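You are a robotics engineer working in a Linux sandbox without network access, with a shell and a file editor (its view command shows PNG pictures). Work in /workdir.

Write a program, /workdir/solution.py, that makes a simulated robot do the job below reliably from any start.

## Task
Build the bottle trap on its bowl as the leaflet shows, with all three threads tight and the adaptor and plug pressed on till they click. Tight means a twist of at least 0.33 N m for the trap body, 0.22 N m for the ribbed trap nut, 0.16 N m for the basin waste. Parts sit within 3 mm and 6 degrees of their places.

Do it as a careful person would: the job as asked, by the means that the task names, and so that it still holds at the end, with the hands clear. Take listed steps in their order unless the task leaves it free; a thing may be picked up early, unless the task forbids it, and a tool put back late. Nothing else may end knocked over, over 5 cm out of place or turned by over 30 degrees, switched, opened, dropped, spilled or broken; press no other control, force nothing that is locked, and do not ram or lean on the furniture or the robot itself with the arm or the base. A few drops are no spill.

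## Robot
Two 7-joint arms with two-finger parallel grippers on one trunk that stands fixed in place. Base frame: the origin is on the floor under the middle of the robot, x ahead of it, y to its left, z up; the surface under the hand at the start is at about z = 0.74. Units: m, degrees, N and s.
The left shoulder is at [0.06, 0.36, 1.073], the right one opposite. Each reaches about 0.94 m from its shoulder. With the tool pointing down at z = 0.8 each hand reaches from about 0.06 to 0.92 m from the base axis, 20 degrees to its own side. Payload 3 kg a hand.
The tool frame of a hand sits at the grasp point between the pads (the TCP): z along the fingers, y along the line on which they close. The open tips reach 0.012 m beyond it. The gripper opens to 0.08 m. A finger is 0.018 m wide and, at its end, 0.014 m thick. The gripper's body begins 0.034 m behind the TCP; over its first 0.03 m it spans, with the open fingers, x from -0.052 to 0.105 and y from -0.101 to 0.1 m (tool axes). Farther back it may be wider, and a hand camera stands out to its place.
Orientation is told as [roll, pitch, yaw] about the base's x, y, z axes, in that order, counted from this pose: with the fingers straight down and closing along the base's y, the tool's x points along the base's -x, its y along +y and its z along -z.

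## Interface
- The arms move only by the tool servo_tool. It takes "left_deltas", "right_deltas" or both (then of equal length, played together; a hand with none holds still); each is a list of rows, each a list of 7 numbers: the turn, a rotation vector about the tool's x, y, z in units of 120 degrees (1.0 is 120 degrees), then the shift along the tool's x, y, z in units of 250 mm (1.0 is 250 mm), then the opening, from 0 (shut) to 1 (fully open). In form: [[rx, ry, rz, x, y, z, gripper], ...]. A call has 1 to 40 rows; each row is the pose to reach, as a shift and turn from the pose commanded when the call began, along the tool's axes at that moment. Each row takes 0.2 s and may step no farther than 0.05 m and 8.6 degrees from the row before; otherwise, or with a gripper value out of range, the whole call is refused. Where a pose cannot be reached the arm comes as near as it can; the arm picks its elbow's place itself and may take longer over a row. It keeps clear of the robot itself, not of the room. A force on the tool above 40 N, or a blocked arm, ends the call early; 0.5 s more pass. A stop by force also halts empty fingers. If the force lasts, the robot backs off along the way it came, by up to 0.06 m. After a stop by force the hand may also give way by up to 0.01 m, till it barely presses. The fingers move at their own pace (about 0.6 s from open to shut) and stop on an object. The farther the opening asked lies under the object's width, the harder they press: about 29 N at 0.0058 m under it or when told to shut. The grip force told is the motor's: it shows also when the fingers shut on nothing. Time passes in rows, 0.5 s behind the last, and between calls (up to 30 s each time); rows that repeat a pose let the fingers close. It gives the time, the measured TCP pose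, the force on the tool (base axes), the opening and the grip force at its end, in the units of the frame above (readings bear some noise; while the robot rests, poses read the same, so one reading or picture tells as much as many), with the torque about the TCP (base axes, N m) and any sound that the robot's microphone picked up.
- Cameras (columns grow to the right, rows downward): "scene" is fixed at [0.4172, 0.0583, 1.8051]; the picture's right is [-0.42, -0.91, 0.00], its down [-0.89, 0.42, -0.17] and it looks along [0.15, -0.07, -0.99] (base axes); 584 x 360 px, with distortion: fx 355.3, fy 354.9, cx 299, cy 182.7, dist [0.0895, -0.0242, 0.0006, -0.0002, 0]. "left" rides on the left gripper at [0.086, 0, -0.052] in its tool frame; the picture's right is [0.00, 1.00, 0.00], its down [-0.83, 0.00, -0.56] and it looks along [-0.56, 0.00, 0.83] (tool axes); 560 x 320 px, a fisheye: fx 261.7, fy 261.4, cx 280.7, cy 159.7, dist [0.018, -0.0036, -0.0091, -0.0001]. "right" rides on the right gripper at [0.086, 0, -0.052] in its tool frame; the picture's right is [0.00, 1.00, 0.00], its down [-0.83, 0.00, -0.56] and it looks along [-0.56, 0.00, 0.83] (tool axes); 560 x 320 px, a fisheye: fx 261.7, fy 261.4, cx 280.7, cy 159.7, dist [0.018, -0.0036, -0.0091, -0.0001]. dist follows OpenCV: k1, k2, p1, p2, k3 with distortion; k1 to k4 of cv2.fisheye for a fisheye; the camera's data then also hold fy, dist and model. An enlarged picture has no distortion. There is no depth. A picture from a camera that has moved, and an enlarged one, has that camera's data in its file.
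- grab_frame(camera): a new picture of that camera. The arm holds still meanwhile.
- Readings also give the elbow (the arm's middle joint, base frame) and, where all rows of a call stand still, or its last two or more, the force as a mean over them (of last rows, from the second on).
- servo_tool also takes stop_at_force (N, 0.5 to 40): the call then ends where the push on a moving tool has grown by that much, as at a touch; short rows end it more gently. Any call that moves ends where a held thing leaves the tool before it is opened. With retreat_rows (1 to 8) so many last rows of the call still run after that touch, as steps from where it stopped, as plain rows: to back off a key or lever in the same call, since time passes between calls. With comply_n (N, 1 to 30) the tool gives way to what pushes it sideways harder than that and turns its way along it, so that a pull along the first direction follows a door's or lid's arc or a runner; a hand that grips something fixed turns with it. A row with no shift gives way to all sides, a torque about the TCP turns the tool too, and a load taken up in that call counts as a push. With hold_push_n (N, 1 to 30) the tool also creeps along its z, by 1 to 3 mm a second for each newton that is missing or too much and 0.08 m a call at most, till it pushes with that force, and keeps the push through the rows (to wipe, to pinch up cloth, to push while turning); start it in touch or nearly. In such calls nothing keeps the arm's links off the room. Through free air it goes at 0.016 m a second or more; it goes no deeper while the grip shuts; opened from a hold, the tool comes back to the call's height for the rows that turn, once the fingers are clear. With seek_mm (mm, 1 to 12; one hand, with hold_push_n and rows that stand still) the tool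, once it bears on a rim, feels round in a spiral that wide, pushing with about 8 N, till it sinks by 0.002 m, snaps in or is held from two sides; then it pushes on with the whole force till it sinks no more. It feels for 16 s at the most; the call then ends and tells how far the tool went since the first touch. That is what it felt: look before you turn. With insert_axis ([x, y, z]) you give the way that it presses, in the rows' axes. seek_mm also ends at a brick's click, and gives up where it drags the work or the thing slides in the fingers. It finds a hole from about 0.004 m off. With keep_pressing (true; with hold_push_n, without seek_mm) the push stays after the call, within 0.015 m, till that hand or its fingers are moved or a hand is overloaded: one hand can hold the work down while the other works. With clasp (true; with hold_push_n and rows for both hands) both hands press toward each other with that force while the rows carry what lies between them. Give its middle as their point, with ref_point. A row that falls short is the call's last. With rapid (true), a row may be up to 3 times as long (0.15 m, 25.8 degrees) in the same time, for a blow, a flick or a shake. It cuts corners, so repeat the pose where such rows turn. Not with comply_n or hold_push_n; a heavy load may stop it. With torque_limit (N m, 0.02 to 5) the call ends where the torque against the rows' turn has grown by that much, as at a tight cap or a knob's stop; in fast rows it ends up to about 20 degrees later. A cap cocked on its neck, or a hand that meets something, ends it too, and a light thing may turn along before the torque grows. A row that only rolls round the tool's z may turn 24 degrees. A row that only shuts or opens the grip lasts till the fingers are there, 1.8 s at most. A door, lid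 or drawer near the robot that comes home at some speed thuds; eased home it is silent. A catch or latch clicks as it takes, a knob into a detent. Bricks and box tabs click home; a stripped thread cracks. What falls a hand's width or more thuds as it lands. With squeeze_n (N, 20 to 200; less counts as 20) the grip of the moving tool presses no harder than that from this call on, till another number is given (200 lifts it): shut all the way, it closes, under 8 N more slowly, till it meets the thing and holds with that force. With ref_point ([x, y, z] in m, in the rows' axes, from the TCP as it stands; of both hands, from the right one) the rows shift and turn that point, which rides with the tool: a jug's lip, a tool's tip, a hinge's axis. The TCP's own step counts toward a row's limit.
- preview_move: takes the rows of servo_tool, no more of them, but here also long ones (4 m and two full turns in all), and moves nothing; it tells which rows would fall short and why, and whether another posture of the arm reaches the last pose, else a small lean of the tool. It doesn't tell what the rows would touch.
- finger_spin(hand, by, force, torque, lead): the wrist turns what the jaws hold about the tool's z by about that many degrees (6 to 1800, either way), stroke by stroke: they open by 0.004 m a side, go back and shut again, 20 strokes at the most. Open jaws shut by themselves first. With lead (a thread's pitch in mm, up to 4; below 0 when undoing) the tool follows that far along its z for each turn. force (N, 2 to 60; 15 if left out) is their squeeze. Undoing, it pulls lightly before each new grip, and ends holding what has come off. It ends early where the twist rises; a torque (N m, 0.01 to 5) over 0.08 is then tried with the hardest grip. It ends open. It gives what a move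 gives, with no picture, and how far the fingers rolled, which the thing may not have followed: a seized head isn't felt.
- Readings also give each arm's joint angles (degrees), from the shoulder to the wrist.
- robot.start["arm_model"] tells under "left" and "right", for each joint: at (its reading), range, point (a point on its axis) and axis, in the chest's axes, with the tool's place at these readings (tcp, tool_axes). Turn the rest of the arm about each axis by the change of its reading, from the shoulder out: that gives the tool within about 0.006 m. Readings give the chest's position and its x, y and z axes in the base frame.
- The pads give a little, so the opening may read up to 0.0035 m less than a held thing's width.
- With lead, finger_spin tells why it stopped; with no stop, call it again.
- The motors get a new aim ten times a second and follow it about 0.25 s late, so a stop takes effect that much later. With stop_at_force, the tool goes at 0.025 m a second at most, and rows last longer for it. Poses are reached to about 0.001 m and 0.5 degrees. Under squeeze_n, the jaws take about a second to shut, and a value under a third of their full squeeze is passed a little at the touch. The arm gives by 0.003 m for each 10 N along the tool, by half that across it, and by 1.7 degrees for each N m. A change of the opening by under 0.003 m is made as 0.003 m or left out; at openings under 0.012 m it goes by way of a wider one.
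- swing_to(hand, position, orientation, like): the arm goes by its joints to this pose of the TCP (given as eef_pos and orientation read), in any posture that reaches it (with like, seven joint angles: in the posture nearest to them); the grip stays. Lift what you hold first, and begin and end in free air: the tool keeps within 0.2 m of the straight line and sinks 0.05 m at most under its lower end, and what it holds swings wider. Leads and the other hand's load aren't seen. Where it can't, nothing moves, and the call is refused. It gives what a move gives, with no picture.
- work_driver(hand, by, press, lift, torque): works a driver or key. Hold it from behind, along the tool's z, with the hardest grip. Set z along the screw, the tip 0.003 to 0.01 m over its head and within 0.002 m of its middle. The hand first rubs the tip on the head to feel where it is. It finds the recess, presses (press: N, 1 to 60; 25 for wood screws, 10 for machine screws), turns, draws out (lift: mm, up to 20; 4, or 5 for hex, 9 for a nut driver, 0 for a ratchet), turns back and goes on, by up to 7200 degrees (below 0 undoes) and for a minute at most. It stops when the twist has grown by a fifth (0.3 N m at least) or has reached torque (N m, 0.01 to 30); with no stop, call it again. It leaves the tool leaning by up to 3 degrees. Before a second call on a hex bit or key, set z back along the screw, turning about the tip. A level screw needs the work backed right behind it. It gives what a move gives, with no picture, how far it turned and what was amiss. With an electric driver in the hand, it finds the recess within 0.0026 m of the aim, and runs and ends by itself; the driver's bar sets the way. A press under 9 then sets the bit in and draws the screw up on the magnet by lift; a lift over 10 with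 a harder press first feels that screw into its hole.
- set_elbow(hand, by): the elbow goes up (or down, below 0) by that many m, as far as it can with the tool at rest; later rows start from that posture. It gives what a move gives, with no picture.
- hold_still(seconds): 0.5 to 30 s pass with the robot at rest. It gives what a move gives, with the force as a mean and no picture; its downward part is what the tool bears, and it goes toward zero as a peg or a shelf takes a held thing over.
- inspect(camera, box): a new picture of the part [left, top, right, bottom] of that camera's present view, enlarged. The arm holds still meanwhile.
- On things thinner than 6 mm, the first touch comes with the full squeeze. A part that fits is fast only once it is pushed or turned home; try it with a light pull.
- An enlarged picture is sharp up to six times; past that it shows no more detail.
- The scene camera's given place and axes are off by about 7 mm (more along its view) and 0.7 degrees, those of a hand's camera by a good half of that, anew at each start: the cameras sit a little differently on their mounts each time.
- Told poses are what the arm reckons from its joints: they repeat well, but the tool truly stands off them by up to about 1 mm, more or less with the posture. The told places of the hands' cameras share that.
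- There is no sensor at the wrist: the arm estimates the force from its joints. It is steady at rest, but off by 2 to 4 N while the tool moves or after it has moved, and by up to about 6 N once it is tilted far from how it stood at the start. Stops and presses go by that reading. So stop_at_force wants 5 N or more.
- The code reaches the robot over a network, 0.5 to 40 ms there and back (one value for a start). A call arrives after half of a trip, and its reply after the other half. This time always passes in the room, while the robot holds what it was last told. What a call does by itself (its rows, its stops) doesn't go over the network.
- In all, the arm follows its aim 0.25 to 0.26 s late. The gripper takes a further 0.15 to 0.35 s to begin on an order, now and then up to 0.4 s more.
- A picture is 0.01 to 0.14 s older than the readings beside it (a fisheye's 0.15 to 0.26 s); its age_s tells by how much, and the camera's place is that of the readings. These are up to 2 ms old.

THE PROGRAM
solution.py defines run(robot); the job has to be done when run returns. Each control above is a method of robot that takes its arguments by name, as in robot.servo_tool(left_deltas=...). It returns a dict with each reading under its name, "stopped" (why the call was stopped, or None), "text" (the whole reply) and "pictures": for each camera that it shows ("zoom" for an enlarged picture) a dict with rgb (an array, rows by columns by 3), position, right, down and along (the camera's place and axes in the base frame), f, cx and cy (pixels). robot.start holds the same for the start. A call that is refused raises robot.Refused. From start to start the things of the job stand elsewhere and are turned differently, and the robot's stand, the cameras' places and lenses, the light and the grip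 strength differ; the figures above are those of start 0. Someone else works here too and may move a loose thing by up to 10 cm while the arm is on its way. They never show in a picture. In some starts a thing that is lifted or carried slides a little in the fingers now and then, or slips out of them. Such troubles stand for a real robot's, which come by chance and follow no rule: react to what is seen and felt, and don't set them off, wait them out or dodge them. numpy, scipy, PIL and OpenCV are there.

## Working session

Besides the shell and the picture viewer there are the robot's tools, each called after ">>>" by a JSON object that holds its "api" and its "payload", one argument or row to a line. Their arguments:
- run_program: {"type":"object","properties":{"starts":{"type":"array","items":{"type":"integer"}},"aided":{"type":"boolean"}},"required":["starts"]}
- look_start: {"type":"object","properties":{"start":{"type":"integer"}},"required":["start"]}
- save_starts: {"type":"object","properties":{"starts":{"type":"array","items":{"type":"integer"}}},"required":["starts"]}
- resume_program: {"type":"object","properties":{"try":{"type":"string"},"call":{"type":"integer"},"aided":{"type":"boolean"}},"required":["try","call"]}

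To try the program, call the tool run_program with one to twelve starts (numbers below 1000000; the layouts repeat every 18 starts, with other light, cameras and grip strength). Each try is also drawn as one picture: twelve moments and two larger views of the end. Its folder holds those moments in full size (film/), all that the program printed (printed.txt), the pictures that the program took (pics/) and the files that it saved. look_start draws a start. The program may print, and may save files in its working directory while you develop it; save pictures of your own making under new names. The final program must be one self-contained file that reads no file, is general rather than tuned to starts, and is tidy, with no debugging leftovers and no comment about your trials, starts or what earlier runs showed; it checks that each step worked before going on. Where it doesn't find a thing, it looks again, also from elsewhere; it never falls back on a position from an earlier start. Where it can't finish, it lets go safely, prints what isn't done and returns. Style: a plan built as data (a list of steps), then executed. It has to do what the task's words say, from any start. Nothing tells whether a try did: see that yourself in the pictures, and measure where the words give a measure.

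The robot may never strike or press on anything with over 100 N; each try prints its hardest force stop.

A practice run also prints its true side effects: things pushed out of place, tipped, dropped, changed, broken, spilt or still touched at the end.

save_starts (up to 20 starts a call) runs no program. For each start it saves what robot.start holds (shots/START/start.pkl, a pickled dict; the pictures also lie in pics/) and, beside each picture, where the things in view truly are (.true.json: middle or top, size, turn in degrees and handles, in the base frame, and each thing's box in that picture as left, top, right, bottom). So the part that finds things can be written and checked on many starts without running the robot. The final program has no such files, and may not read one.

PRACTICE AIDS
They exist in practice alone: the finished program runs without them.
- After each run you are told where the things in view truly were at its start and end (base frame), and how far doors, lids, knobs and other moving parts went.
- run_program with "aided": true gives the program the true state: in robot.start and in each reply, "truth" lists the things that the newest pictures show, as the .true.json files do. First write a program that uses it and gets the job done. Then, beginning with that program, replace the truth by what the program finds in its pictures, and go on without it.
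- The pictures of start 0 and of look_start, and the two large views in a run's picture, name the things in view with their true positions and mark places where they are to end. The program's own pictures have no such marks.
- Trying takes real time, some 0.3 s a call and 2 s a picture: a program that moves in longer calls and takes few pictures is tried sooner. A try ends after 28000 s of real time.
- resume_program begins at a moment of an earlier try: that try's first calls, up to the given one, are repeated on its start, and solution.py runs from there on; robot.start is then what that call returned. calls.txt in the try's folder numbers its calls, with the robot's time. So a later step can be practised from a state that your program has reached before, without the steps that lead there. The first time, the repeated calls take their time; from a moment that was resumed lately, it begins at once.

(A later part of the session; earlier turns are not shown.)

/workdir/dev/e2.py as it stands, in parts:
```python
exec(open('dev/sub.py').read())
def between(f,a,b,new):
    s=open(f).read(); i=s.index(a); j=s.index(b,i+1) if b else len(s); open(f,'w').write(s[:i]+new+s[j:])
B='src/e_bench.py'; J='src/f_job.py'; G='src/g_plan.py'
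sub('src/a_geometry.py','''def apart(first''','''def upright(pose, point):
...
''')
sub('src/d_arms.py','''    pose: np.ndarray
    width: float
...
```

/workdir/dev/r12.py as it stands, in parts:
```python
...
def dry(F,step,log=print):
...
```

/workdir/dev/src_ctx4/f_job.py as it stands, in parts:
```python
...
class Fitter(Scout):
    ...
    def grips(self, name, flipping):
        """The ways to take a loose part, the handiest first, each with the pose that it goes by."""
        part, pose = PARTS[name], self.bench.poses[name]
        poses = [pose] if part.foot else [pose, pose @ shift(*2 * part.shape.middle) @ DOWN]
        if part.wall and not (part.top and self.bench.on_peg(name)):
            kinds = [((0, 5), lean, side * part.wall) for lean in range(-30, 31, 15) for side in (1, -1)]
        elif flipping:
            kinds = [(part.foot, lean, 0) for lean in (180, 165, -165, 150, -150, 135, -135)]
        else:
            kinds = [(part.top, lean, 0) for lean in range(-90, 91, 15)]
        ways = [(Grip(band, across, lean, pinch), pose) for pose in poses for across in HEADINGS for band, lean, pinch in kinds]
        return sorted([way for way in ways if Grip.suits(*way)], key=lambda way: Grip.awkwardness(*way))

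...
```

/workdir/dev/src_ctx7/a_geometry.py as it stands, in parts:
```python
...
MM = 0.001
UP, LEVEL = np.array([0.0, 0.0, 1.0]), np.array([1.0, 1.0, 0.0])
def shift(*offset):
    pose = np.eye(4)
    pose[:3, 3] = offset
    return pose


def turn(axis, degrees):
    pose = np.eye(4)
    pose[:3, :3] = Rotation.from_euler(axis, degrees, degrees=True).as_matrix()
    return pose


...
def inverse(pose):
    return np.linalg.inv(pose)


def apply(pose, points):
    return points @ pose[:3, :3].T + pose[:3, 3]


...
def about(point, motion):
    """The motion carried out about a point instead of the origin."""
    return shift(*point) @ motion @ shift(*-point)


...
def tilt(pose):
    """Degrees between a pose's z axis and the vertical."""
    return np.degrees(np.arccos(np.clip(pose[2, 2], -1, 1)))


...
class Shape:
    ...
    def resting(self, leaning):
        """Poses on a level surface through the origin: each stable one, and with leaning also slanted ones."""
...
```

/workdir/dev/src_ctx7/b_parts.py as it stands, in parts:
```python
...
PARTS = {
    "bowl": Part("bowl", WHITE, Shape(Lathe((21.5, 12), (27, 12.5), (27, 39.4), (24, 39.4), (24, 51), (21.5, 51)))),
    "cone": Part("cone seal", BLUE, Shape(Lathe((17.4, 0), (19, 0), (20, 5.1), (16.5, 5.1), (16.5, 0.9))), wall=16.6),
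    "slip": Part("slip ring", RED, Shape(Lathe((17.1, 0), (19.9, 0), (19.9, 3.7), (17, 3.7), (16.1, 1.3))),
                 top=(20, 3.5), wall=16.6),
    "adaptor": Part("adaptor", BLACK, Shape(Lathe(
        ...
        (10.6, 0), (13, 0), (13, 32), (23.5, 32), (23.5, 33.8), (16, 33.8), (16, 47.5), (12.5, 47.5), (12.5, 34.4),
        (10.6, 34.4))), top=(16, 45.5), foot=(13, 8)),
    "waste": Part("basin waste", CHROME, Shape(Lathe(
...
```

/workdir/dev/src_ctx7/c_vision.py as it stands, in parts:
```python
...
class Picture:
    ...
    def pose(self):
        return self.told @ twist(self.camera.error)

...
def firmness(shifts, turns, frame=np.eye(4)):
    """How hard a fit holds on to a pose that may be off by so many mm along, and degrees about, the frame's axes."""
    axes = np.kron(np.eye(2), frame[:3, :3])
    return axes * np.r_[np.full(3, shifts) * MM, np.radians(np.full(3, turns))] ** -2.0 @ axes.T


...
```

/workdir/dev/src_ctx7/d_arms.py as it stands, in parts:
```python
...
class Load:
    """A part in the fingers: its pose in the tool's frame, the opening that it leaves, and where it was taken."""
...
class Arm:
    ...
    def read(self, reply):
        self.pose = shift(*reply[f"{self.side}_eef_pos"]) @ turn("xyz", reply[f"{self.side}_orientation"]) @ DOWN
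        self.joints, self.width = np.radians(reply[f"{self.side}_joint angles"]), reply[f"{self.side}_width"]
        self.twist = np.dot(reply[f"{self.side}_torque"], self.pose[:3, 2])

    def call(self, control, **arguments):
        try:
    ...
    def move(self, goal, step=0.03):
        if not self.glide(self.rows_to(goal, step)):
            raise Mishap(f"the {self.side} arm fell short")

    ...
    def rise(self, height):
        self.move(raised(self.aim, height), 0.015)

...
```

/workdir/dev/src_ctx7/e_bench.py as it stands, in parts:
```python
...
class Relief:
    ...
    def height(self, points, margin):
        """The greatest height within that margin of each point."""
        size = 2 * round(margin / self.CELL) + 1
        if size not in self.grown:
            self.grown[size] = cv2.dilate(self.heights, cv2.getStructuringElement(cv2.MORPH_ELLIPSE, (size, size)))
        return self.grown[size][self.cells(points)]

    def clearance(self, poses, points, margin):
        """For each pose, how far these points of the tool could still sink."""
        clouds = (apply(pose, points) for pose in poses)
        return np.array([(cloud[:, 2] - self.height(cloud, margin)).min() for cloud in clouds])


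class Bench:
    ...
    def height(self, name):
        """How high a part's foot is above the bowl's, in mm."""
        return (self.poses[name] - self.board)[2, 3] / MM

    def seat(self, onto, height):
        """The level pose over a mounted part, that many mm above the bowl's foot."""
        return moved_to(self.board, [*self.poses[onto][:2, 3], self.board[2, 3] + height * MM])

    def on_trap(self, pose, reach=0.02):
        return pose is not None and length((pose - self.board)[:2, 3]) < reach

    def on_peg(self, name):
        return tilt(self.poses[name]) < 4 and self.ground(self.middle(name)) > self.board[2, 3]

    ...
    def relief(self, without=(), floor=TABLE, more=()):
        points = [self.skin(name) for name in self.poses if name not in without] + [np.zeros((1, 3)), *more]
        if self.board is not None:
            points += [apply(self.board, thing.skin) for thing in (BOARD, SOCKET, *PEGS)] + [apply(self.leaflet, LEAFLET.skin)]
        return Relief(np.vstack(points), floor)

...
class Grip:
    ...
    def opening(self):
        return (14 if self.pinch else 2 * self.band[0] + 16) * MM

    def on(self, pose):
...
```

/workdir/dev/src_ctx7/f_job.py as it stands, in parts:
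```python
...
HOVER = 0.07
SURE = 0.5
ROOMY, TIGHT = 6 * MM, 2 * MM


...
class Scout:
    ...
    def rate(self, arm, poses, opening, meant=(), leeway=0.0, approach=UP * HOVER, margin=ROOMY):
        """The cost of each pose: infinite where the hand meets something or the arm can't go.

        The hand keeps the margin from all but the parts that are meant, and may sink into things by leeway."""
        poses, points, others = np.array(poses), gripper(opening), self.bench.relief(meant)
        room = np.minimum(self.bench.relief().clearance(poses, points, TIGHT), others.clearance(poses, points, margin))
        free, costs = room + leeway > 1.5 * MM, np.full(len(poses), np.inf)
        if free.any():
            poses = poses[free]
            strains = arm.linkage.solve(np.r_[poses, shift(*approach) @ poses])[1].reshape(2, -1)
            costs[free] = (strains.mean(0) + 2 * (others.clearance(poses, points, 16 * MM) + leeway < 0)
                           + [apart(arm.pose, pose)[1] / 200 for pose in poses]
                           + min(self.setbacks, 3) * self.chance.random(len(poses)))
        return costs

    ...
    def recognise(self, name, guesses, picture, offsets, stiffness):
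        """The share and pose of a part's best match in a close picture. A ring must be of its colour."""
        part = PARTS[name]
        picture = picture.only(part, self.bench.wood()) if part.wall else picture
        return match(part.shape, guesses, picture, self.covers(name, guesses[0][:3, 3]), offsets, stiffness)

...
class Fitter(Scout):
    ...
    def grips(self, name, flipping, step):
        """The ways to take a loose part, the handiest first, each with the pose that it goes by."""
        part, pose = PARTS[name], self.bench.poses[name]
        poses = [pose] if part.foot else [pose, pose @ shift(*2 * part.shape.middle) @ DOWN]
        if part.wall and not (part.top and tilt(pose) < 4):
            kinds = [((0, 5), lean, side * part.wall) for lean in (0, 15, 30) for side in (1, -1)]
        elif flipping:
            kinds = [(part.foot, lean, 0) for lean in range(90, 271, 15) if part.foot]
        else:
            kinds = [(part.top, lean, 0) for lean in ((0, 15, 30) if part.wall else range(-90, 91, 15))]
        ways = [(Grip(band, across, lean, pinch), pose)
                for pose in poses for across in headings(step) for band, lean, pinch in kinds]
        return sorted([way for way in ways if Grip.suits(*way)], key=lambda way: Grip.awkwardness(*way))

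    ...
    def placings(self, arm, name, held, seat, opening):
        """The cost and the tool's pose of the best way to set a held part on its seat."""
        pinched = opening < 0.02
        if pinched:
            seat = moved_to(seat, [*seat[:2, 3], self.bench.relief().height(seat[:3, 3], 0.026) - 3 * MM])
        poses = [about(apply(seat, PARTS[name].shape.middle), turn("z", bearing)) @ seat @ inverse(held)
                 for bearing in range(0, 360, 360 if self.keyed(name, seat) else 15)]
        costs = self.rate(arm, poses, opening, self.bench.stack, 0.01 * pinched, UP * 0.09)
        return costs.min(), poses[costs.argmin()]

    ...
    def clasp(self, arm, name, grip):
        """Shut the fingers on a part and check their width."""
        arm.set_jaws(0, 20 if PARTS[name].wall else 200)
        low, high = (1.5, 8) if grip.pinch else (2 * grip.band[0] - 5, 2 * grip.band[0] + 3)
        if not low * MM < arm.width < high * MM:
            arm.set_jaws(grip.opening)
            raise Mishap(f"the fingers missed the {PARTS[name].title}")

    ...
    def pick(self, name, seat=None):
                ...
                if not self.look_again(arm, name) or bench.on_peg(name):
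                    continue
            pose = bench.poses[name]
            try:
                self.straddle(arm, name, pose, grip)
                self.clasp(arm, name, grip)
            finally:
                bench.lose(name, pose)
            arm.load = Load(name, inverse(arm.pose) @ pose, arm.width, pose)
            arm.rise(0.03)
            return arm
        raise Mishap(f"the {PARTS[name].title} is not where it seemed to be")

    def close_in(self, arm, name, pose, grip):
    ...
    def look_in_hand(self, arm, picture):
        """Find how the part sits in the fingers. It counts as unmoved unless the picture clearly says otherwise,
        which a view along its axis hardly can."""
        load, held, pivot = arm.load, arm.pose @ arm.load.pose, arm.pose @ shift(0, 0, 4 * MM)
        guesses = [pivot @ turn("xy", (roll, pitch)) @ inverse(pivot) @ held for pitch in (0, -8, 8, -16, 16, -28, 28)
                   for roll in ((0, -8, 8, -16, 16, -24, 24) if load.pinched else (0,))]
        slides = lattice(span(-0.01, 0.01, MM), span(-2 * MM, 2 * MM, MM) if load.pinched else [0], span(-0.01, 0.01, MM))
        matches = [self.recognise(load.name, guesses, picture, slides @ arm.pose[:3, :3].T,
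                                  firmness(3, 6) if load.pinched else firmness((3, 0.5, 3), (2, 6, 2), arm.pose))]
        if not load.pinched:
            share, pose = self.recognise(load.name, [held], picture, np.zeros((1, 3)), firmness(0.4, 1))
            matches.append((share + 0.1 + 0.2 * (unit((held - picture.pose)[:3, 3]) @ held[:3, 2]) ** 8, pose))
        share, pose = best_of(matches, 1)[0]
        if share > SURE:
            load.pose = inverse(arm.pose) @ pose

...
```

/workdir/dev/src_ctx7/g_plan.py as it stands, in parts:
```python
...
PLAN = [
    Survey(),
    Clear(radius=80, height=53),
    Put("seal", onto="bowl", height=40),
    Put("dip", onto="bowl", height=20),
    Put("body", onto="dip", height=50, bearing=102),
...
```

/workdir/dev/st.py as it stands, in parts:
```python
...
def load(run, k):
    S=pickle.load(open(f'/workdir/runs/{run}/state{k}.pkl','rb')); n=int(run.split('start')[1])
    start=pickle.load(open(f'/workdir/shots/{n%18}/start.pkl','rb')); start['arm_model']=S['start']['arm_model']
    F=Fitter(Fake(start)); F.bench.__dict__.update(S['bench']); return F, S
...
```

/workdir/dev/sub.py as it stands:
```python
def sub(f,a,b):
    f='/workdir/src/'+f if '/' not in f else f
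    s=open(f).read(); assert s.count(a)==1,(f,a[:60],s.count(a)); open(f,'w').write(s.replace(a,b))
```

```bash
cd /workdir; cat > /tmp/e1.py <<'E'
exec(open('dev/sub.py').read())
sub('f_job.py','''            share, pose = self.recognise(load.name, [held], picture, np.zeros((1, 3)), firmness(0.4, 1))
''','''            share, pose = self.recognise(load.name, [held @ turn("z", yaw) for yaw in (0, -6, 6)], picture,
                                         np.zeros((1, 3)), firmness(0.4, (1, 1, 8), held))
''')
sub('f_job.py','''            arm.load = Load(name, inverse(arm.pose) @ pose, arm.width, pose)
            arm.rise(0.03)
''','''            arm.load = Load(name, inverse(arm.pose) @ pose, arm.width, pose)
            if bench.on_trap(pose) and tilt(pose) < 7:
                arm.move(about(pose[:3, 3], turn("z", UNSCREW)) @ arm.aim)
            arm.rise(0.03)
''')
sub('f_job.py','''SURE = 0.5
''','''SURE = 0.5
UNSCREW = 40
''')
sub('f_job.py','''self.bench.relief().clearance(poses, points, TIGHT), others''','''self.bench.relief().clearance(poses, points, margin / 3), others''')
sub('f_job.py','''        The hand keeps the margin from all but the parts that are meant, and may sink into things by leeway."""''','''        The hand keeps the margin, a third of it from the parts that are meant, and may sink into things by leeway."""''')
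sub('b_parts.py','top=(16, 45.5), foot=(13, 8)','top=(16, 46.5), foot=(13, 8)')
sub('d_arms.py','''        self.twist = np.dot(reply[f"{self.side}_torque"], self.pose[:3, 2])
''','''        self.twist = np.dot(reply[f"{self.side}_torque"], self.pose[:3, 2])
        self.squeeze = reply[f"{self.side}_gripper_force"]
''')
sub('f_job.py','''        """Shut the fingers on a part and check their width."""''','''        """Shut the fingers on a part and check their width and their hold."""''')
sub('f_job.py','''        if not low * MM < arm.width < high * MM:
''','''        if not low * MM < arm.width < high * MM or arm.squeeze < 6:
''')
E
python3 /tmp/e1.py; ./build.sh tail; cat dev/replay.py | head -20; grep -h "servo3 " runs/036*/log.txt | grep -o " w[0-9.]* g[0-9]*" | awk '{g=substr($2,2)+0; w=substr($1,2)+0; if (g<14 && g>0) print}' | head
cat > dev/r13.py <<'E'
exec(open('/workdir/dev/r12.py').read().split("if __name__")[0])
rng=np.random.default_rng(int(sys.argv[1]))
K={s.name:i for i,s in enumerate(PLAN) if isinstance(s,Put)}
for name in sys.argv[2:]:
    sh=PARTS[name].shape; kinds={}
    for p in sh.resting([]): kinds.setdefault(round(tilt(p)),[]).append(p)
    for t,st in kinds.items():
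        out=[]
        for r in ('202','203','206','212'):
            for k in range(2):
                F,S=load('036_start'+r,K[name]); B=F.bench; del B.poses[name]; R=B.relief()
                while True:
                    p=apply(B.board,np.array([rng.uniform(-.17,.1),rng.uniform(-.38,.38),0]))
                    if R.height(p,.05)<.755: break
                B.poses[name]=shift(*p)@st[rng.integers(len(st))]; out.append(' '.join(dry(F,PLAN[K[name]])))
        print(name,t,'|'.join(out),flush=True)
E
export OMP_NUM_THREADS=1; nohup python3 dev/r13.py 1 dip waste plug nut adaptor pipe body seal cone slip > /tmp/r13.txt 2>&1 &
sleep 100; cat /tmp/r13.txt; grep -n "^316\|^ *316" runs/036_start199/calls.txt | cut -c1-200
```

```text
1799 solution.py
import sys, glob, json, pickle, time
for f in sorted(glob.glob('/workdir/src/[a-z]_*.py')): exec(compile(open(f).read(), f, 'exec'))
sys.path[:0]=['/workdir']; from mont import mont
np.set_printoptions(suppress=True, linewidth=200, precision=1)
def shots(run):
    S=pickle.load(open(f'/workdir/runs/{run}/shots.pkl','rb')); return [s for s in S if s[1]!='match'], [s for s in S if s[1]=='match']
def picture(s, error=None):
    d=dict(s[2]); d['rgb']=cv2.imdecode(d['rgb'],1); return Picture(d, Camera(s[3].copy() if error is None else error))
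def records(run, pick=lambda tag: True):
    P,M=shots(run)
    for _,_,tag,told,error,guesses,covers,reach,doubt,share,pose,t in M:
        if not pick(tag): continue
        s=[s for s in P if np.allclose(s[2]['position'],told[:3,3],atol=1e-6) and np.allclose(s[2]['along'],told[:3,2],atol=1e-6)][-1]
        yield tag, tag.split('_')[1], picture(s,error), guesses, [(PARTS[c].shape if isinstance(c,str) else fingers(c),p) for c,p in covers], reach, doubt, share, pose, t
def err(name,pose,t): return (apply(pose, PARTS[name].shape.middle+[.014*(name=='body'),0,0])-t['centre'])*1e3 if t else None
def draw(pic, shape, pose, covers=(), text='', edges=False):
    im=pic.rgb.copy()
    if edges: im[pic.distance.min(0)==0]=(0,255,255)
    pts,_,_,hit=pic.pairs(shape,pose,covers,.5*MM)
    for u,h in zip(pic.pixels(pts),hit): cv2.circle(im,tuple(np.round(u*8).astype(int).tolist()),9,(0,255,0) if h else (255,0,255),-1,cv2.LINE_AA,3)
 w36.2 g1
 w37.8 g6
 w54.0 g3
 w53.9 g4
 w52.6 g2
dip 0 0r0|0l0|0r0|0r0|0r0|0r0|0l0|0r0
dip 180 2l180 flip|2r180 flip|2l180 flip|2l180 flip|2r180 flip|2r180 flip|2r180 flip|2r180 flip
dip 72 0l-15|2l105 aside1.2/72 2l120 aside1.1/72 2l120 aside1.1/72 LOOP|0l75|2r90 aside0.2/72 0r75|2l90 aside0.6/72 2r105 aside0.6/72 2r120 aside0.7/72 LOOP|0l90|2r120 aside0.7/72 2r120 aside0.7/72 2r120 aside0.7/72 LOOP|0r-30
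dip 118 2r150 flip|NOWAY|2r105 aside0.3/118 2r135 flip|2r150 flip|2r225 flip|2r225 flip|2l135 flip|2r150 flip
waste 0 0r0|0r0|0r0|0r0|0r0|0r0|0r0|0r0
waste 180 2r180 flip|2r180 flip|2r180 flip|2r180 flip|2r180 flip|2r165 flip|2l180 flip|2r180 flip
waste 79 0r-60|0r-30|0r-30|2l135 flip|0r90|0r-30|0r-45|0r-45
plug 0 0r15|0r0|0r0|0r0|0r0|0r0|0r0|0l0
plug 180 2r180 flip|2l180 flip|2l180 flip|2l180 flip|2r180 flip|2r180 flip|2l180 flip|2l180 flip
plug 50 0r-60|0l30|0r-30|0l-30|0l45|0r-30|0l-45|0l-30
nut 0 0r0|0r0|0l-15|0r0|0r0|0r0|0r0|0l-15
nut 180 2r180 flip|2l180 flip|2r180 flip|2l180 flip|2l180 flip|2r180 flip|2r180 flip|2r195 flip
nut 90 0l-60|0l-75|0r-45|2l150 flip|0r90|0r-45|0r-45|2r135 flip
adaptor 0 0l0|0r0|0r0|0r0|0r0|0r0|0r0|0r0
316:316 694.1 s inspect
```

```bash
cd /workdir; sleep 45; cat /tmp/r13.txt | tail -n +14; cat > /tmp/e1.py <<'E'
exec(open('dev/sub.py').read())
sub('e_bench.py','''        return (14 if self.pinch else 2 * self.band[0] + 16) * MM
''','''        return (14 if self.pinch else max(2 * self.band[0] + 16, 58)) * MM
''')
E
python3 /tmp/e1.py; OMP_NUM_THREADS=1 python3 dev/r13.py 1 dip;  OMP_NUM_THREADS=1 python3 dev/r13.py 2 dip | tail -2; cat /tmp/r13.txt | tail -n +14
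```

```text
adaptor 0 0l0|0r0|0r0|0r0|0r0|0r0|0r0|0r0
adaptor 180 2r195 flip|2r180 flip|2r180 flip|2r180 flip|2r165 flip|2r180 flip|2r180 flip|2r180 flip
adaptor 81 0r-45|0r-45|0l-60|0l-30|0r-45|2r255 aside0.7/81 0r-45|0l-45|0r-45
pipe 0 0l0|0l0|0r0|0l0|0r0|0r0|0l0|0l0
pipe 180 0l0|0r0|0r0|0r0|0r0|0r0|0r0|0r0
pipe 90 0r-45|0l-45|0r-60|0r-60|0r-60|0r-60|0r60|0l-45
body 0 0r0|0l0|0r0|0r0|0r0|0r0|0l0|0r0
dip 0 0r0|0l0|0r0|0r0|0r0|0r0|0l0|0r0
dip 180 2l180 flip|2r180 flip|2l180 flip|2l180 flip|2r180 flip|2r180 flip|2r180 flip|2r180 flip
dip 72 0l-30|2l105 aside1.2/72 2l120 aside1.1/72 2l120 aside1.1/72 LOOP|0l-45|0r60|0l90|0r60|0r-45|0r45
dip 118 2r150 flip|1r-75 aside0.8/118 0l90|2r105 aside0.3/118 0l90|2r150 flip|2r225 flip|1r-90 aside0.5/118 1r-75 aside0.6/118 1r-75 aside0.6/118 LOOP|0l90|0r90
dip 72 1r-75 aside0.1/72 0r60|0l75|0r75|0r-45|0r-45|0r-45|0l-30|0r-30
dip 118 2l150 flip|1l-75 aside1.0/118 1l-75 aside1.0/118 1l-75 aside1.0/118 LOOP|0l90|1r-75 aside0.8/118 1r-75 aside0.8/118 1r-75 aside0.8/118 LOOP|2r135 flip|2r150 flip|1r-75 aside0.7/118 1l-75 asideinf/118 3r90|0l90
adaptor 0 0l0|0r0|0r0|0r0|0r0|0r0|0r0|0r0
adaptor 180 2r195 flip|2r180 flip|2r180 flip|2r180 flip|2r165 flip|2r180 flip|2r180 flip|2r180 flip
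adaptor 81 0r-45|0r-45|0l-60|0l-30|0r-45|2r255 aside0.7/81 0r-45|0l-45|0r-45
pipe 0 0l0|0l0|0r0|0l0|0r0|0r0|0l0|0l0
pipe 180 0l0|0r0|0r0|0r0|0r0|0r0|0r0|0r0
pipe 90 0r-45|0l-45|0r-60|0r-60|0r-60|0r-60|0r60|0l-45
body 0 0r0|0l0|0r0|0r0|0r0|0r0|0l0|0r0
body 180 2r180 flip|2r180 flip|2r180 flip|2r180 flip|2r180 flip|2r180 flip|2r180 flip|2r180 flip
body 91 5r135 flip|0r-30|1r-45 aside0.8/0 0r0|1r-90 aside0.0/91 1r-75 aside0.3/91 1r-60 aside0.5/91 LOOP|1r-75 aside0.2/91 1r-60 aside0.5/91 0r-45|1r-45 aside0.8/0 0r0|1l-75 aside0.2/91 1l-75 aside0.2/91 1l-75 aside0.2/91 LOOP|1r-75 aside0.1/91 0r-45
seal 0 0r0|0r0|0r0|0r0|0r0|0r0|0r0|0l0
seal 180 0r0|0r0|0r0|0r0|0r0|0r0|0r0|0l0
seal 90 NOWAY|NOWAY|NOWAY|NOWAY|NOWAY|NOWAY|NOWAY|NOWAY
cone 0 0r0|0r0|0l0|0l0|0r0|0r0|0r15|0l0
```

```bash
cd /workdir; tail -6 /tmp/r13.txt; cat > /tmp/e1.py <<'E'
exec(open('dev/sub.py').read())
sub('f_job.py','''        """The cost and the tool's pose of the best way to set a held part on its seat."""''','''        """The cost and the tool's pose of the best way to set a held part on its seat. One that is laid on its side
        is best taken up again if its top points at the robot."""''')
sub('f_job.py','''        costs = self.rate(arm, poses, opening, self.bench.stack, 0.01 * pinched, UP * 0.09)
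''','''        costs = self.rate(arm, poses, opening, self.bench.stack, 0.01 * pinched, UP * 0.09) + 10 * (poses @ held)[:, 0, 2]
''')
E
python3 /tmp/e1.py; export OMP_NUM_THREADS=1; python3 dev/r13.py 1 dip body > /tmp/a.txt 2>&1 & python3 dev/r13.py 2 dip body > /tmp/b.txt 2>&1; wait; cat /tmp/a.txt /tmp/b.txt | grep -v " 0 0\| 180 "
```

```text
seal 90 NOWAY|NOWAY|NOWAY|NOWAY|NOWAY|NOWAY|NOWAY|NOWAY
cone 0 0r0|0r0|0l0|0l0|0r0|0r0|0r15|0l0
cone 180 0r0|0r0|0r0|0r0|0r0|0r0|0r0|0r0
slip 0 NOWAY|NOWAY|NOWAY|NOWAY|NOWAY|NOWAY|NOWAY|NOWAY
slip 180 0r0|0r0|0r0|0r0|0r0|0r0|0r0|0r0
slip 90 NOWAY|NOWAY|NOWAY|NOWAY|NOWAY|NOWAY|NOWAY|NOWAY
dip 72 0l-30|2l105 aside-2.1/72 0l-15|0l-45|0r60|0l90|0r60|0r-45|0r45
dip 118 2r150 flip|1r-75 aside-7.5/118 0l90|2r105 aside-8.4/118 1l-90 aside-4.1/118 0r90|2r150 flip|2r225 flip|1r-90 aside-7.0/118 0r90|0l90|0r90
body 91 0r-45|1r-60 aside-7.1/91 0l75|1r-60 aside-7.4/91 1r-45 aside0.8/0 0r0|1r-60 aside-7.4/91 0l60|1r-60 aside-6.8/91 1r-45 aside0.8/0 0r0|0r-45|5r135 flip|5l135 flip
dip 72 1r-75 aside-8.6/72 0r-30|0l75|0r75|0r-45|0r-45|0r-45|0l-30|0r-30
dip 118 2l150 flip|1l-75 aside-7.2/118 0l90|0l90|1r-75 aside-5.2/118 0l90|2r135 flip|2r150 flip|1r-75 aside3.0/118 1l-75 asideinf/118 5l150 flip|0l90
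body 91 1r-90 aside-8.6/91 0l60|1r-75 aside-7.0/91 0l75|0l90|1r-60 aside-7.4/91 0l60|1r-45 aside0.8/0 0r0|0l-45|1r-75 aside-7.0/91 0r-45|1r-45 aside0.8/0 0r0
```

```bash
cd /workdir; for r in 036_start199 036_start201 036_start210 035_start210; do echo "== $r"; grep -E "MISHAP|ov[0-9]*_(seal|slip)|hunt (seal|slip)|choose (seal|slip) seat" runs/$r/log.txt | awk '/MISHAP (the bowl seal|the slip ring) slipped/{n=8} n-->0' | cut -c1-170; done
```

```text
== 036_start199
[66 158s] MISHAP the bowl seal slipped out of the fingers
[68 161s] ov029_seal share 0.40 moved [0.1 4.  1.8] err [-3.6 -2.1 -5.1] tilt 27/36 true [638. -44. 800.] yaw -87.0 ft [0.776, 0.824]
[70 167s] ov030_seal share 0.26 moved [-0.7  1.1  3.2] err [-4.6 -5.1 -3.6] tilt 16/36 true [638. -44. 800.] yaw -87.0 ft [0.776, 0.824]
[72 173s] ov031_seal share 0.61 moved [2.9 5.  5.7] err [-0.9 -0.8 -1.2] tilt 33/36 true [638. -44. 800.] yaw -87.0 ft [0.776, 0.824]
[83 199s] ov032_seal share 0.73 moved [-1.8  1.7  3. ] err [-1.5  0.6 -4.8] tilt 25/17 true [634. -49. 801.] yaw -88.0 ft [0.789, 0.814]
[83 199s] MISHAP the bowl seal does not sit right
[85 202s] ov033_seal share 0.80 moved [0.1 1.2 7.1] err [ 0.2  0.  -0.7] tilt 17/17 true [634. -49. 801.] yaw -88.0 ft [0.789, 0.814]
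[97 235s] ov034_seal share 0.81 moved [-1.3 -0.5  2. ] err [-0.4 -0.8  1.2] tilt 3/0 true [633. -50. 794.] yaw -88.0 ft [0.792, 0.796]
== 036_start201
[83 222s] MISHAP the bowl seal slipped out of the fingers
[85 225s] ov036_seal share 0.79 moved [0.3 0.2 5.5] err [-0.2  0.2 -0.2] tilt 10/11 true [533.   0. 799.] yaw -78.0 ft [0.792, 0.807]
[96 250s] ov037_seal share 0.76 moved [1.2 0.5 0.4] err [ 0.6 -0.3 -0.4] tilt 1/0 true [533.   1. 794.] yaw -76.0 ft [0.792, 0.796]
[227 628s] choose slip seat   ('left', 0, 0, [0.71, -0.71, 0.0])
[230 635s] ov069_slip share 0.97 moved [ 4.3  0.  -0.1] err [ 0.5  0.1 -0.3] tilt 1/0 true [593. 150. 763.] yaw -90.0 ft [0.761, 0.765]
[236 647s] ov070_slip share 0.78 moved [-0.3 -1.5  0.6] err [ 0.  -1.5 -0.7] tilt 0/0 true [534.   0. 950.] yaw -90.0 ft [0.948, 0.952]
[236 647s] ov071_slip share 0.68 moved [-0.  -0.7  0.8] err [ 0.4 -0.6 -0.6] tilt 1/0 true [534.   0. 950.] yaw -90.0 ft [0.948, 0.952]
[242 657s] ov073_slip share 0.79 moved [ 0.1  0.4 -0.1] err [0.7 0.  0.8] tilt 2/0 true [533.   0. 878.] yaw -90.0 ft [0.877, 0.88]
== 036_start210
[65 164s] MISHAP the bowl seal slipped out of the fingers
[69 172s] hunt seal x1 0.90 0s err [ 1.1 -0.1 -0.8] tilt 1/180 true [612. 145. 754.] yaw 99.0 ft [0.752, 0.756] [np.float64(0.0), np.float64(0.0)]
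[69 172s] choose seal seat   ('left', 0, 24.5, [0.0, 1.0, 0.0])
[72 177s] ov029_seal share 0.94 moved [-0.1 -0.3  1.3] err [ 1.  -0.3  0.5] tilt 0/180 true [612. 145. 754.] yaw 99.0 ft [0.752, 0.756]
[80 191s] ov030_seal share 0.80 moved [ 1.6 -2.2  2.4] err [ 1.1 -1.1  0.3] tilt 0/180 true [685.  -2. 846.] yaw 115.0 ft [0.844, 0.848]
[86 199s] ov032_seal share 0.80 moved [-0.1 -1.1  0.6] err [ 1.2 -0.4 -0.1] tilt 2/180 true [683.  -1. 794.] yaw 116.0 ft [0.792, 0.796]
[149 412s] MISHAP the inlet pipe slipped out of the fingers
[185 479s] choose slip seat   ('left', 0, 0, [-0.5, 0.87, 0.0])
== 035_start210
[64 150s] MISHAP the bowl seal slipped out of the fingers
[68 158s] hunt seal x1 0.56 0s err [-1.1  2.5 -1.4] tilt 1/16 true [576. 245. 762.] yaw -87.0 ft [0.75, 0.774] [np.float64(0.0)]
[71 164s] ov029_seal share 0.69 moved [ 1.8  0.6 -1.2] err [ 0.8  3.  -1. ] tilt 7/16 true [576. 245. 762.] yaw -87.0 ft [0.75, 0.774]
[76 173s] MISHAP the fingers met something on their way to the bowl seal
[80 183s] hunt seal x1 0.63 0s err [-1.9  2.7 -1.6] tilt 5/16 true [576. 245. 762.] yaw -87.0 ft [0.75, 0.774] [np.float64(0.0)]
[83 189s] ov030_seal share 0.61 moved [ 0.2  0.6 -0.3] err [-1.8  3.3 -0. ] tilt 8/16 true [576. 245. 762.] yaw -87.0 ft [0.75, 0.774]
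[91 204s] ov031_seal share 0.76 moved [ 0.7 -1.6  5.4] err [ 1.6 -1.4  0.7] tilt 2/2 true [683.  -1. 849.] yaw -113.0 ft [0.845, 0.852]
[97 212s] ov033_seal share 0.79 moved [-1.5 -0.   1.7] err [0.7 0.  0.9] tilt 4/0 true [683.  -1. 794.] yaw -113.0 ft [0.792, 0.796]
[208 531s] MISHAP the slip ring slipped out of the fingers
[212 539s] hunt slip x1 0.55 0s err [ 0.8  0.1 -0.7] tilt 13/158 true [762. 158. 761.] yaw -35.0 ft [0.749, 0.773] [np.float64(0.0)]
[214 542s] ov060_slip share 0.67 moved [ 1.3 -0.   0.9] err [2.3 0.2 0.2] tilt 19/158 true [762. 158. 761.] yaw -35.0 ft [0.749, 0.773]
[217 549s] ov061_slip share 0.94 moved [-1.5 -0.9  0.4] err [ 0.9 -0.7  0.6] tilt 22/158 true [762. 158. 761.] yaw -35.0 ft [0.749, 0.773]
[225 564s] ov062_slip share 0.85 moved [1.3 0.9 3.4] err [ 1.2 -0.4  0.5] tilt 8/172 true [684.   0. 953.] yaw -9.0 ft [0.947, 0.958]
[231 572s] ov064_slip share 0.86 moved [-0.9 -0.1  0.5] err [ 0.9 -0.6  1.3] tilt 1/180 true [683.   0. 878.] yaw -15.0 ft [0.877, 0.88]
[252 608s] MISHAP the trap nut caught on its way down
[266 627s] MISHAP the trap nut caught on its way down
```

```bash
cd /workdir; cat > /tmp/e1.py <<'E'
exec(open('dev/sub.py').read())
sub('f_job.py','''        if part.wall and not (part.top and tilt(pose) < 4):''','''        if part.wall and not (part.top and self.bench.on_peg(name)):''')
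E
python3 /tmp/e1.py; ./build.sh tail; python3 - <<'E'
import json,pickle
S=pickle.load(open('/workdir/runs/036_start199/state4.pkl','rb')) if 0 else None
json.dump({"mishaps":3,"keep":1,"resume":{"694":{"state":"036_start199/state4.pkl","patch":"bench.poses['body']=bench.seat('dip',50)@turn('z',97)","stop":"put the inlet pipe onto the trap body"}}},open('/workdir/dev/cfg.json','w'))
E
OMP_NUM_THREADS=1 python3 dev/r13.py 1 slip
```

```text
1800 solution.py
slip 0 0r0|0l0|0r0|0r0|0r0|0r0|0l0|0r0
slip 180 0l0|0r0|0l0|0r0|0r0|0r0|0r0|0r0
slip 90 NOWAY|NOWAY|NOWAY|NOWAY|NOWAY|NOWAY|NOWAY|NOWAY
```

>>> {"api": "resume_program", "payload": {
  "try": "036_start199",
  "call": 316,
  "aided": true
}}

```text
start 199: the program ran to its end; ended at 843 s after 59 calls; force stops 0; side effects: none; picture: runs/037_start199/film.png
truly, at the start (base frame, m): bowl seal middle [0.523, 0.2, 0.763], turned -90.0 degrees; dip tube middle [0.492, -0.069, 0.776], turned -79.0 degrees; inlet pipe middle [0.572, 0.093, 0.796], turned -134.0 degrees; cone seal middle [0.523, -0.2, 0.763], turned -90.0 degrees; slip ring middle [0.693, 0.1, 0.763], turned -90.0 degrees; trap body middle [0.704, -0.328, 0.778], turned 29.0 degrees; ribbed trap nut middle [0.6, -0.152, 0.762], turned -174.0 degrees; waste adaptor middle [0.453, -0.276, 0.77], turned 93.0 degrees; basin waste middle [0.653, 0.178, 0.776], turned 174.0 degrees; click plug middle [0.563, 0.393, 0.757], turned -34.0 degrees; trap bowl middle [0.633, -0.05, 0.778], turned -90.0 degrees; bottle trap board middle [0.598, -0.05, 0.759], turned -90.0 degrees
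truly, at the end (base frame, m): bowl seal middle [0.632, -0.05, 0.794], turned -88.0 degrees; dip tube middle [0.632, -0.05, 0.796], turned -43.0 degrees; inlet pipe middle [0.571, 0.094, 0.796], turned -134.0 degrees; cone seal middle [0.522, -0.199, 0.763], turned -90.0 degrees; slip ring middle [0.692, 0.101, 0.763], turned -90.0 degrees; trap body middle [0.638, -0.036, 0.84], turned 67.0 degrees; ribbed trap nut middle [0.599, -0.151, 0.762], turned -174.0 degrees; waste adaptor middle [0.453, -0.275, 0.77], turned 93.0 degrees; basin waste middle [0.652, 0.179, 0.776], turned 174.0 degrees; click plug middle [0.563, 0.393, 0.757], turned -34.0 degrees; trap bowl middle [0.632, -0.049, 0.778], turned -88.0 degrees; bottle trap board middle [0.597, -0.049, 0.759], turned -90.0 degrees; bottle trap leaflet middle [0.881, -0.017, 0.873], turned -91.0 degrees; mosaic border board middle [0.557, -0.05, 0.55], turned -90.0 degrees
truly, parts that move: bench leaf turns from 0 (shut) to 90 (open) degrees: -0 at the start, -0 to -0 on the way, -0 at the end
While trying to put the trap body onto the dip tube: the trap body does not sit right.
While trying to put the trap body onto the dip tube: the trap body does not sit right.
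MISHAP put the trap body onto the dip tube the trap body does not sit right
stopped early
```

```bash
cd /workdir; sed 's/ Tz/ T/; s/  */ /g' runs/037_start199/log.txt | cut -c1-175
```

```text
[289 0s] === 4 put the trap body onto the dip tube (try 0) real 946s cpu 1s
[290 697s] . r servo12 [642.5 -51.2 946.4] [ -0.3 -0.2 178.4] w55.1 g0 F[-1.8 -0.8 0.1] T0.08 q7 -132 
[291 697s] ov001_body share 0.80 moved [-0.2 0.4 -1. ] err [ 0.1 -0.4 -1. ] tilt 0/0 true [631. -36. 840.] yaw 97.0 ft [0.802, 0.878]
[291 697s] choose body seat ('left', 0, 0, [-0.5, 0.87, 0.0])
[292 711s] . r servo40 [ 404.2 -484.2 1117.2] [-5.5 5.2 0.6] w55.1 g0 F[-0.7 -1.1 2.8] T-0.02 q7 -28 
[293 713s] . r servo9 [ 362. -561.8 1147.8] [ 0.2 0.2 -29.8] w55.1 g0 F[-1.3 -0.2 1.2] T0.08 q7 -14 
[294 719s] . l servo27 [633. -50.2 944.8] [ 0.3 0.1 30.1] w0.0 g28 F[ 0.1 0.7 -0.5] T-0.14 q7 69 
[295 720s] . l servo2 [633. -49.9 944.6] [ 0.1 0.2 30.1] w57.8 g0 F[ 0.5 0.7 -0.1] T-0.08 q7 69 
[296 720s] ov002_body share 0.72 moved [0.5 0.2 1.4] err [ 0.7 -0.2 0.4] tilt 0/0 true [631. -36. 840.] yaw 97.0 ft [0.802, 0.878]
[297 722s] . l servo2 [633.3 -49.9 921.4] [ 0. 0.1 30.1] w57.8 g0 F[1.4 0.4 0.3] T-0.13 q7 69 
[298 726s] . l servo19 [634.1 -50.1 875.9] [ 0. 0.1 30.1] w57.8 g0 F[1.3 0.1 2.1] T-0.08 q7 69 
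[299 728s] . l servo3 [634.2 -50.1 876. ] [ 0. 0.1 30.1] w38.8 g41 F[1.3 0.2 2. ] T-0.09 q7 69 
[300 730s] . l servo7 [633.7 -50.4 876.1] [ 0. 0.2 68.8] w39.3 g39 F[ 0.8 0.6 -0.1] T0.50 q7 104 
[301 731s] . l servo3 [633.6 -50.5 906.9] [ 0. 0.2 69.7] w39.3 g40 F[ 1.1 -0.1 -1.5] T-0.07 q7 105 
[302 734s] . l servo10 [633.3 -50.1 932.9] [ 0.1 -0.2 34.4] w39.3 g40 F[ 0.6 0.1 -1.7] T-0.06 q7 73 
[303 734s] ov003_body share 0.59 moved [ 1.1 -0.8 -0.2] err [-7.8 0.5 0.9] tilt 1/1 true [639. -37. 896.] yaw 67.0 ft [0.858, 0.935]
[303 734s] ov004_body share 0.58 moved [ 0.8 -0.6 0.1] err [-7.2 0.7 1.3] tilt 0/1 true [639. -37. 896.] yaw 67.0 ft [0.858, 0.935]
[303 734s] ov005_dip share 0.57 moved [-0.2 2. -0. ] err [ 0.8 0.3 -0.3] tilt 0/1 true [632. -49. 796.] yaw -47.0 ft [0.772, 0.821]
[304 737s] . l servo4 [632.4 -48.8 902.6] [ 0.7 -0.3 39.1] w39.3 g40 F[ 1.2 -0.1 -0.8] T-0.16 q7 77 
[305 740s] . l servo14 [633. -48.8 876.6] [ 0.5 -0.4 39.1] w39.3 g40 F[2. 0.6 1.2] T-0.09 q7 77 stopped in row 14 (left hand): TOUCH
[306 741s] . l servo2 [633. -48.7 876.6] [ 0.4 -0.4 39.1] w54.2 g0 F[1.7 1.1 0.6] T-0.10 q7 77 
[307 742s] . l servo3 [633.1 -48.8 906.5] [ 0.4 -0.4 39.1] w54.2 g0 F[ 0.6 0.8 -2. ] T0.01 q7 77 
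[308 744s] . l servo6 [624.7 -52.1 947.2] [ 0. -0.2 24.9] w54.2 g0 F[ 1.6 1.2 -0.5] T-0.01 q7 64 
[309 744s] ov006_body share 0.76 moved [-0.1 -0.5 0.2] err [0.1 0.1 0.2] tilt 0/0 true [637. -36. 840.] yaw 72.0 ft [0.802, 0.878]
[309 744s] MISHAP the trap body does not sit right
[309 744s] === 4 put the trap body onto the dip tube (try 1) real 1040s cpu 9s
[310 751s] . l servo27 [ 356.3 558.3 1151.9] [ 0.2 -0.2 30.2] w54.2 g0 F[ 1.6 -0.5 -1.3] T0.06 q7 13 
[311 759s] . r servo37 [637.1 -56.3 946.5] [ 0.1 -0.1 118.3] w55.1 g0 F[-1.8 -2.2 2.7] T0.11 q7 -76 
[312 759s] ov007_body share 0.75 moved [-0.5 -1.4 -1.6] err [-0.4 -0.6 -1.7] tilt 0/0 true [637. -36. 840.] yaw 72.0 ft [0.802, 0.878]
[312 759s] choose body seat ('right', 0, 0, [-0.97, 0.26, 0.0])
[313 766s] . r servo10 [632. -49.3 944.7] [ 0.1 0.1 75.1] w55.1 g0 F[-1.6 -2.5 0.3] T0.12 q7 -35 
[314 768s] . r servo2 [632. -49.3 944.6] [ 0.1 0.1 75.1] w58.1 g0 F[-1.7 -2.5 0.3] T0.13 q7 -35 
[315 768s] ov008_body share 0.69 moved [-0.2 -0.1 0.7] err [-0.4 -0.7 -1. ] tilt 0/0 true [637. -36. 840.] yaw 72.0 ft [0.802, 0.878]
[316 770s] . r servo2 [632.2 -49.8 920.6] [ 0.1 0.1 75.1] w58.1 g0 F[0.3 0.5 1.3] T0.18 q7 -34 
[317 774s] . r servo19 [632. -49.9 874.9] [ 0.1 0.1 75.1] w58.1 g0 F[-2. -1.2 2.9] T-0.05 q7 -33 
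[318 775s] . r servo3 [631.9 -49.8 874.9] [ 0.2 0.1 75.1] w38.9 g40 F[-1.9 -1.2 3. ] T-0.05 q7 -33 
[319 778s] . r servo7 [632.4 -50. 875.2] [ 0. 0. 114.6] w38.9 g38 F[-3.7 -0.5 1.9] T0.43 q7 -68 
[320 779s] . r servo4 [632.2 -50. 904.8] [ 0. 0.1 115. ] w38.9 g38 F[-3.4 -0.2 0.3] T0.09 q7 -70 
[321 781s] . r servo10 [632.1 -48.8 933.2] [ 0.4 0. 104.7] w38.9 g38 F[-2.2 0.9 2. ] T0.12 q7 -62 
[322 781s] ov009_body share 0.65 moved [-0.2 0.2 0.1] err [-8.6 0. -0.4] tilt 0/0 true [638. -35. 898.] yaw 63.0 ft [0.86, 0.936]
[322 781s] ov010_body share 0.66 moved [-0.2 0.1 0.1] err [-7.1 0.3 -0.5] tilt 0/0 true [638. -35. 898.] yaw 63.0 ft [0.86, 0.936]
[322 781s] ov011_dip share 0.55 moved [-1.4 -0.1 2.7] err [-0.6 0.2 -4.5] tilt 0/0 true [632. -49. 803.] yaw -46.0 ft [0.779, 0.827]
[323 784s] . r servo4 [631.2 -48.9 903.7] [ 0.4 0.1 110.8] w38.9 g38 F[-2.5 0.6 2.9] T0.21 q7 -66 
[324 788s] . r servo14 [631.5 -48.8 875.6] [ 0.2 0.1 110.7] w38.9 g38 F[-1.8 -1.1 2.4] T-0.05 q7 -65 stopped in row 14 (right hand): TOUCH
[325 789s] . r servo2 [631.5 -48.8 875.6] [ 0.2 0.1 110.7] w54.9 g0 F[-2.2 -0.5 1.7] T-0.05 q7 -65 
[326 791s] . r servo4 [630.7 -49. 905.3] [ 0.2 0.1 110.7] w54.9 g0 F[-2.4 0.7 3.6] T0.15 q7 -66 
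[327 793s] . r servo10 [635.3 -56.1 946.8] [ 0.2 0.3 118.5] w54.9 g0 F[-2.5 0.2 0.4] T0.21 q7 -76 
[328 793s] ov012_body share 0.74 moved [ 1.1 -1.4 -0.8] err [-0.4 -0.9 -1. ] tilt 0/0 true [638. -36. 840.] yaw 69.0 ft [0.802, 0.878]
[328 793s] MISHAP the trap body does not sit right
[328 793s] === 4 put the trap body onto the dip tube (try 2) real 1135s cpu 18s
[329 797s] . r servo10 [635.9 -57. 946.7] [ 0. -0.1 118.6] w54.9 g0 F[-0.3 -1.2 2.2] T0.02 q7 -76 
[330 797s] ov013_body share 0.73 moved [ 1. -1.3 -0.8] err [-0.6 -1. -0.9] tilt 0/0 true [638. -36. 840.] yaw 69.0 ft [0.802, 0.878]
[330 797s] choose body seat ('left', 0, 0, [-0.26, 0.97, 0.0])
[331 811s] . r servo40 [ 359.2 -559.5 1150. ] [ 0.2 0. -29.9] w54.9 g0 F[-0.8 -0.4 3.4] T0.08 q7 -8 
[332 812s] . r servo1 [ 359.4 -559.3 1149.9] [ 0.1 0. -29.8] w54.9 g0 F[-0.8 -0.6 3.4] T0.11 q7 -8 
[333 818s] . l servo27 [632.1 -50.2 944.2] [-0.1 0. 15.1] w54.2 g0 F[ 0.2 1.9 -0.5] T-0.01 q7 56 
[334 819s] . l servo2 [632.1 -50.1 944.1] [-0.1 0. 15.1] w58.3 g0 F[ 0.3 1.9 -0.5] T-0.01 q7 56 
[335 819s] ov014_body share 0.78 moved [0.7 0.5 0.8] err [ 0.3 -0.7 -0.1] tilt 0/0 true [638. -36. 840.] yaw 69.0 ft [0.802, 0.878]
[336 821s] . l servo2 [633.3 -49.4 921.3] [-0.1 0. 15.1] w58.3 g0 F[ 0.3 0.9 -0.2] T-0.09 q7 56 
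[337 826s] . l servo19 [633.5 -49.8 876.2] [-0.1 0. 15.2] w58.3 g0 F[0.4 0.6 1.1] T-0.12 q7 56 
[338 827s] . l servo3 [633.5 -49.9 876.2] [-0.1 0. 14.8] w39.3 g40 F[0.5 0.7 0.6] T-0.02 q7 56 
[339 829s] . l servo7 [633.4 -49.5 876.3] [ 0. 0.2 53.5] w39.1 g39 F[ 0.5 0.6 -0.1] T0.55 q7 91 
[340 830s] . l servo4 [633.8 -50.5 906.1] [ 0. 0.1 54.7] w39.3 g39 F[ 1.3 0.9 -1.2] T-0.03 q7 92 
[341 832s] . l servo5 [631.3 -48.7 934.1] [-0.2 0.1 47.6] w39.3 g40 F[0.8 0.9 0.3] T0.00 q7 85 
[342 832s] ov015_body share 0.53 moved [ 0.8 -0.8 0.6] err [-8.4 0.2 1.4] tilt 1/1 true [637. -36. 897.] yaw 64.0 ft [0.859, 0.936]
[342 832s] ov016_body share 0.55 moved [ 0.7 -0.5 0.3] err [-7.6 0.6 1.1] tilt 0/1 true [637. -36. 897.] yaw 64.0 ft [0.859, 0.936]
[342 832s] ov017_dip share 0.51 moved [ 1.6 -1.5 -0. ] err [ 0.9 -0.4 -0.3] tilt 0/0 true [632. -50. 796.] yaw -42.0 ft [0.772, 0.82]
[343 835s] . l servo4 [632.8 -49. 903.3] [ 0. 0.1 50.4] w39.3 g40 F[1.3 0.4 0.4] T-0.05 q7 88 
[344 838s] . l servo14 [632.6 -49.3 876.8] [ 0.1 0.2 50.4] w39.1 g40 F[1. 0.9 1.9] T-0.21 q7 88 stopped in row 14 (left hand): TOUCH
[345 840s] . l servo2 [632.6 -49.3 876.8] [ 0.1 0.2 50.4] w55.1 g0 F[1.3 0.7 1.6] T-0.21 q7 88 
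[346 841s] . l servo4 [632.5 -49.3 906.8] [ 0.1 0.2 50.4] w55.1 g0 F[ 2. 1.3 -1.7] T0.01 q7 88 
[347 843s] . l servo8 [624.5 -53.2 946.4] [ 0. 0. 24.5] w55.1 g0 F[ 1.1 0.2 -1.1] T0.03 q7 64 
[348 843s] ov018_body share 0.77 moved [-0.1 0.8 0.2] err [ 0.5 -0.7 0.1] tilt 0/0 true [638. -36. 840.] yaw 67.0 ft [0.802, 0.878]
[348 843s] MISHAP the trap body does not sit right
[348 843s] END real 1205s cpu 28s
```

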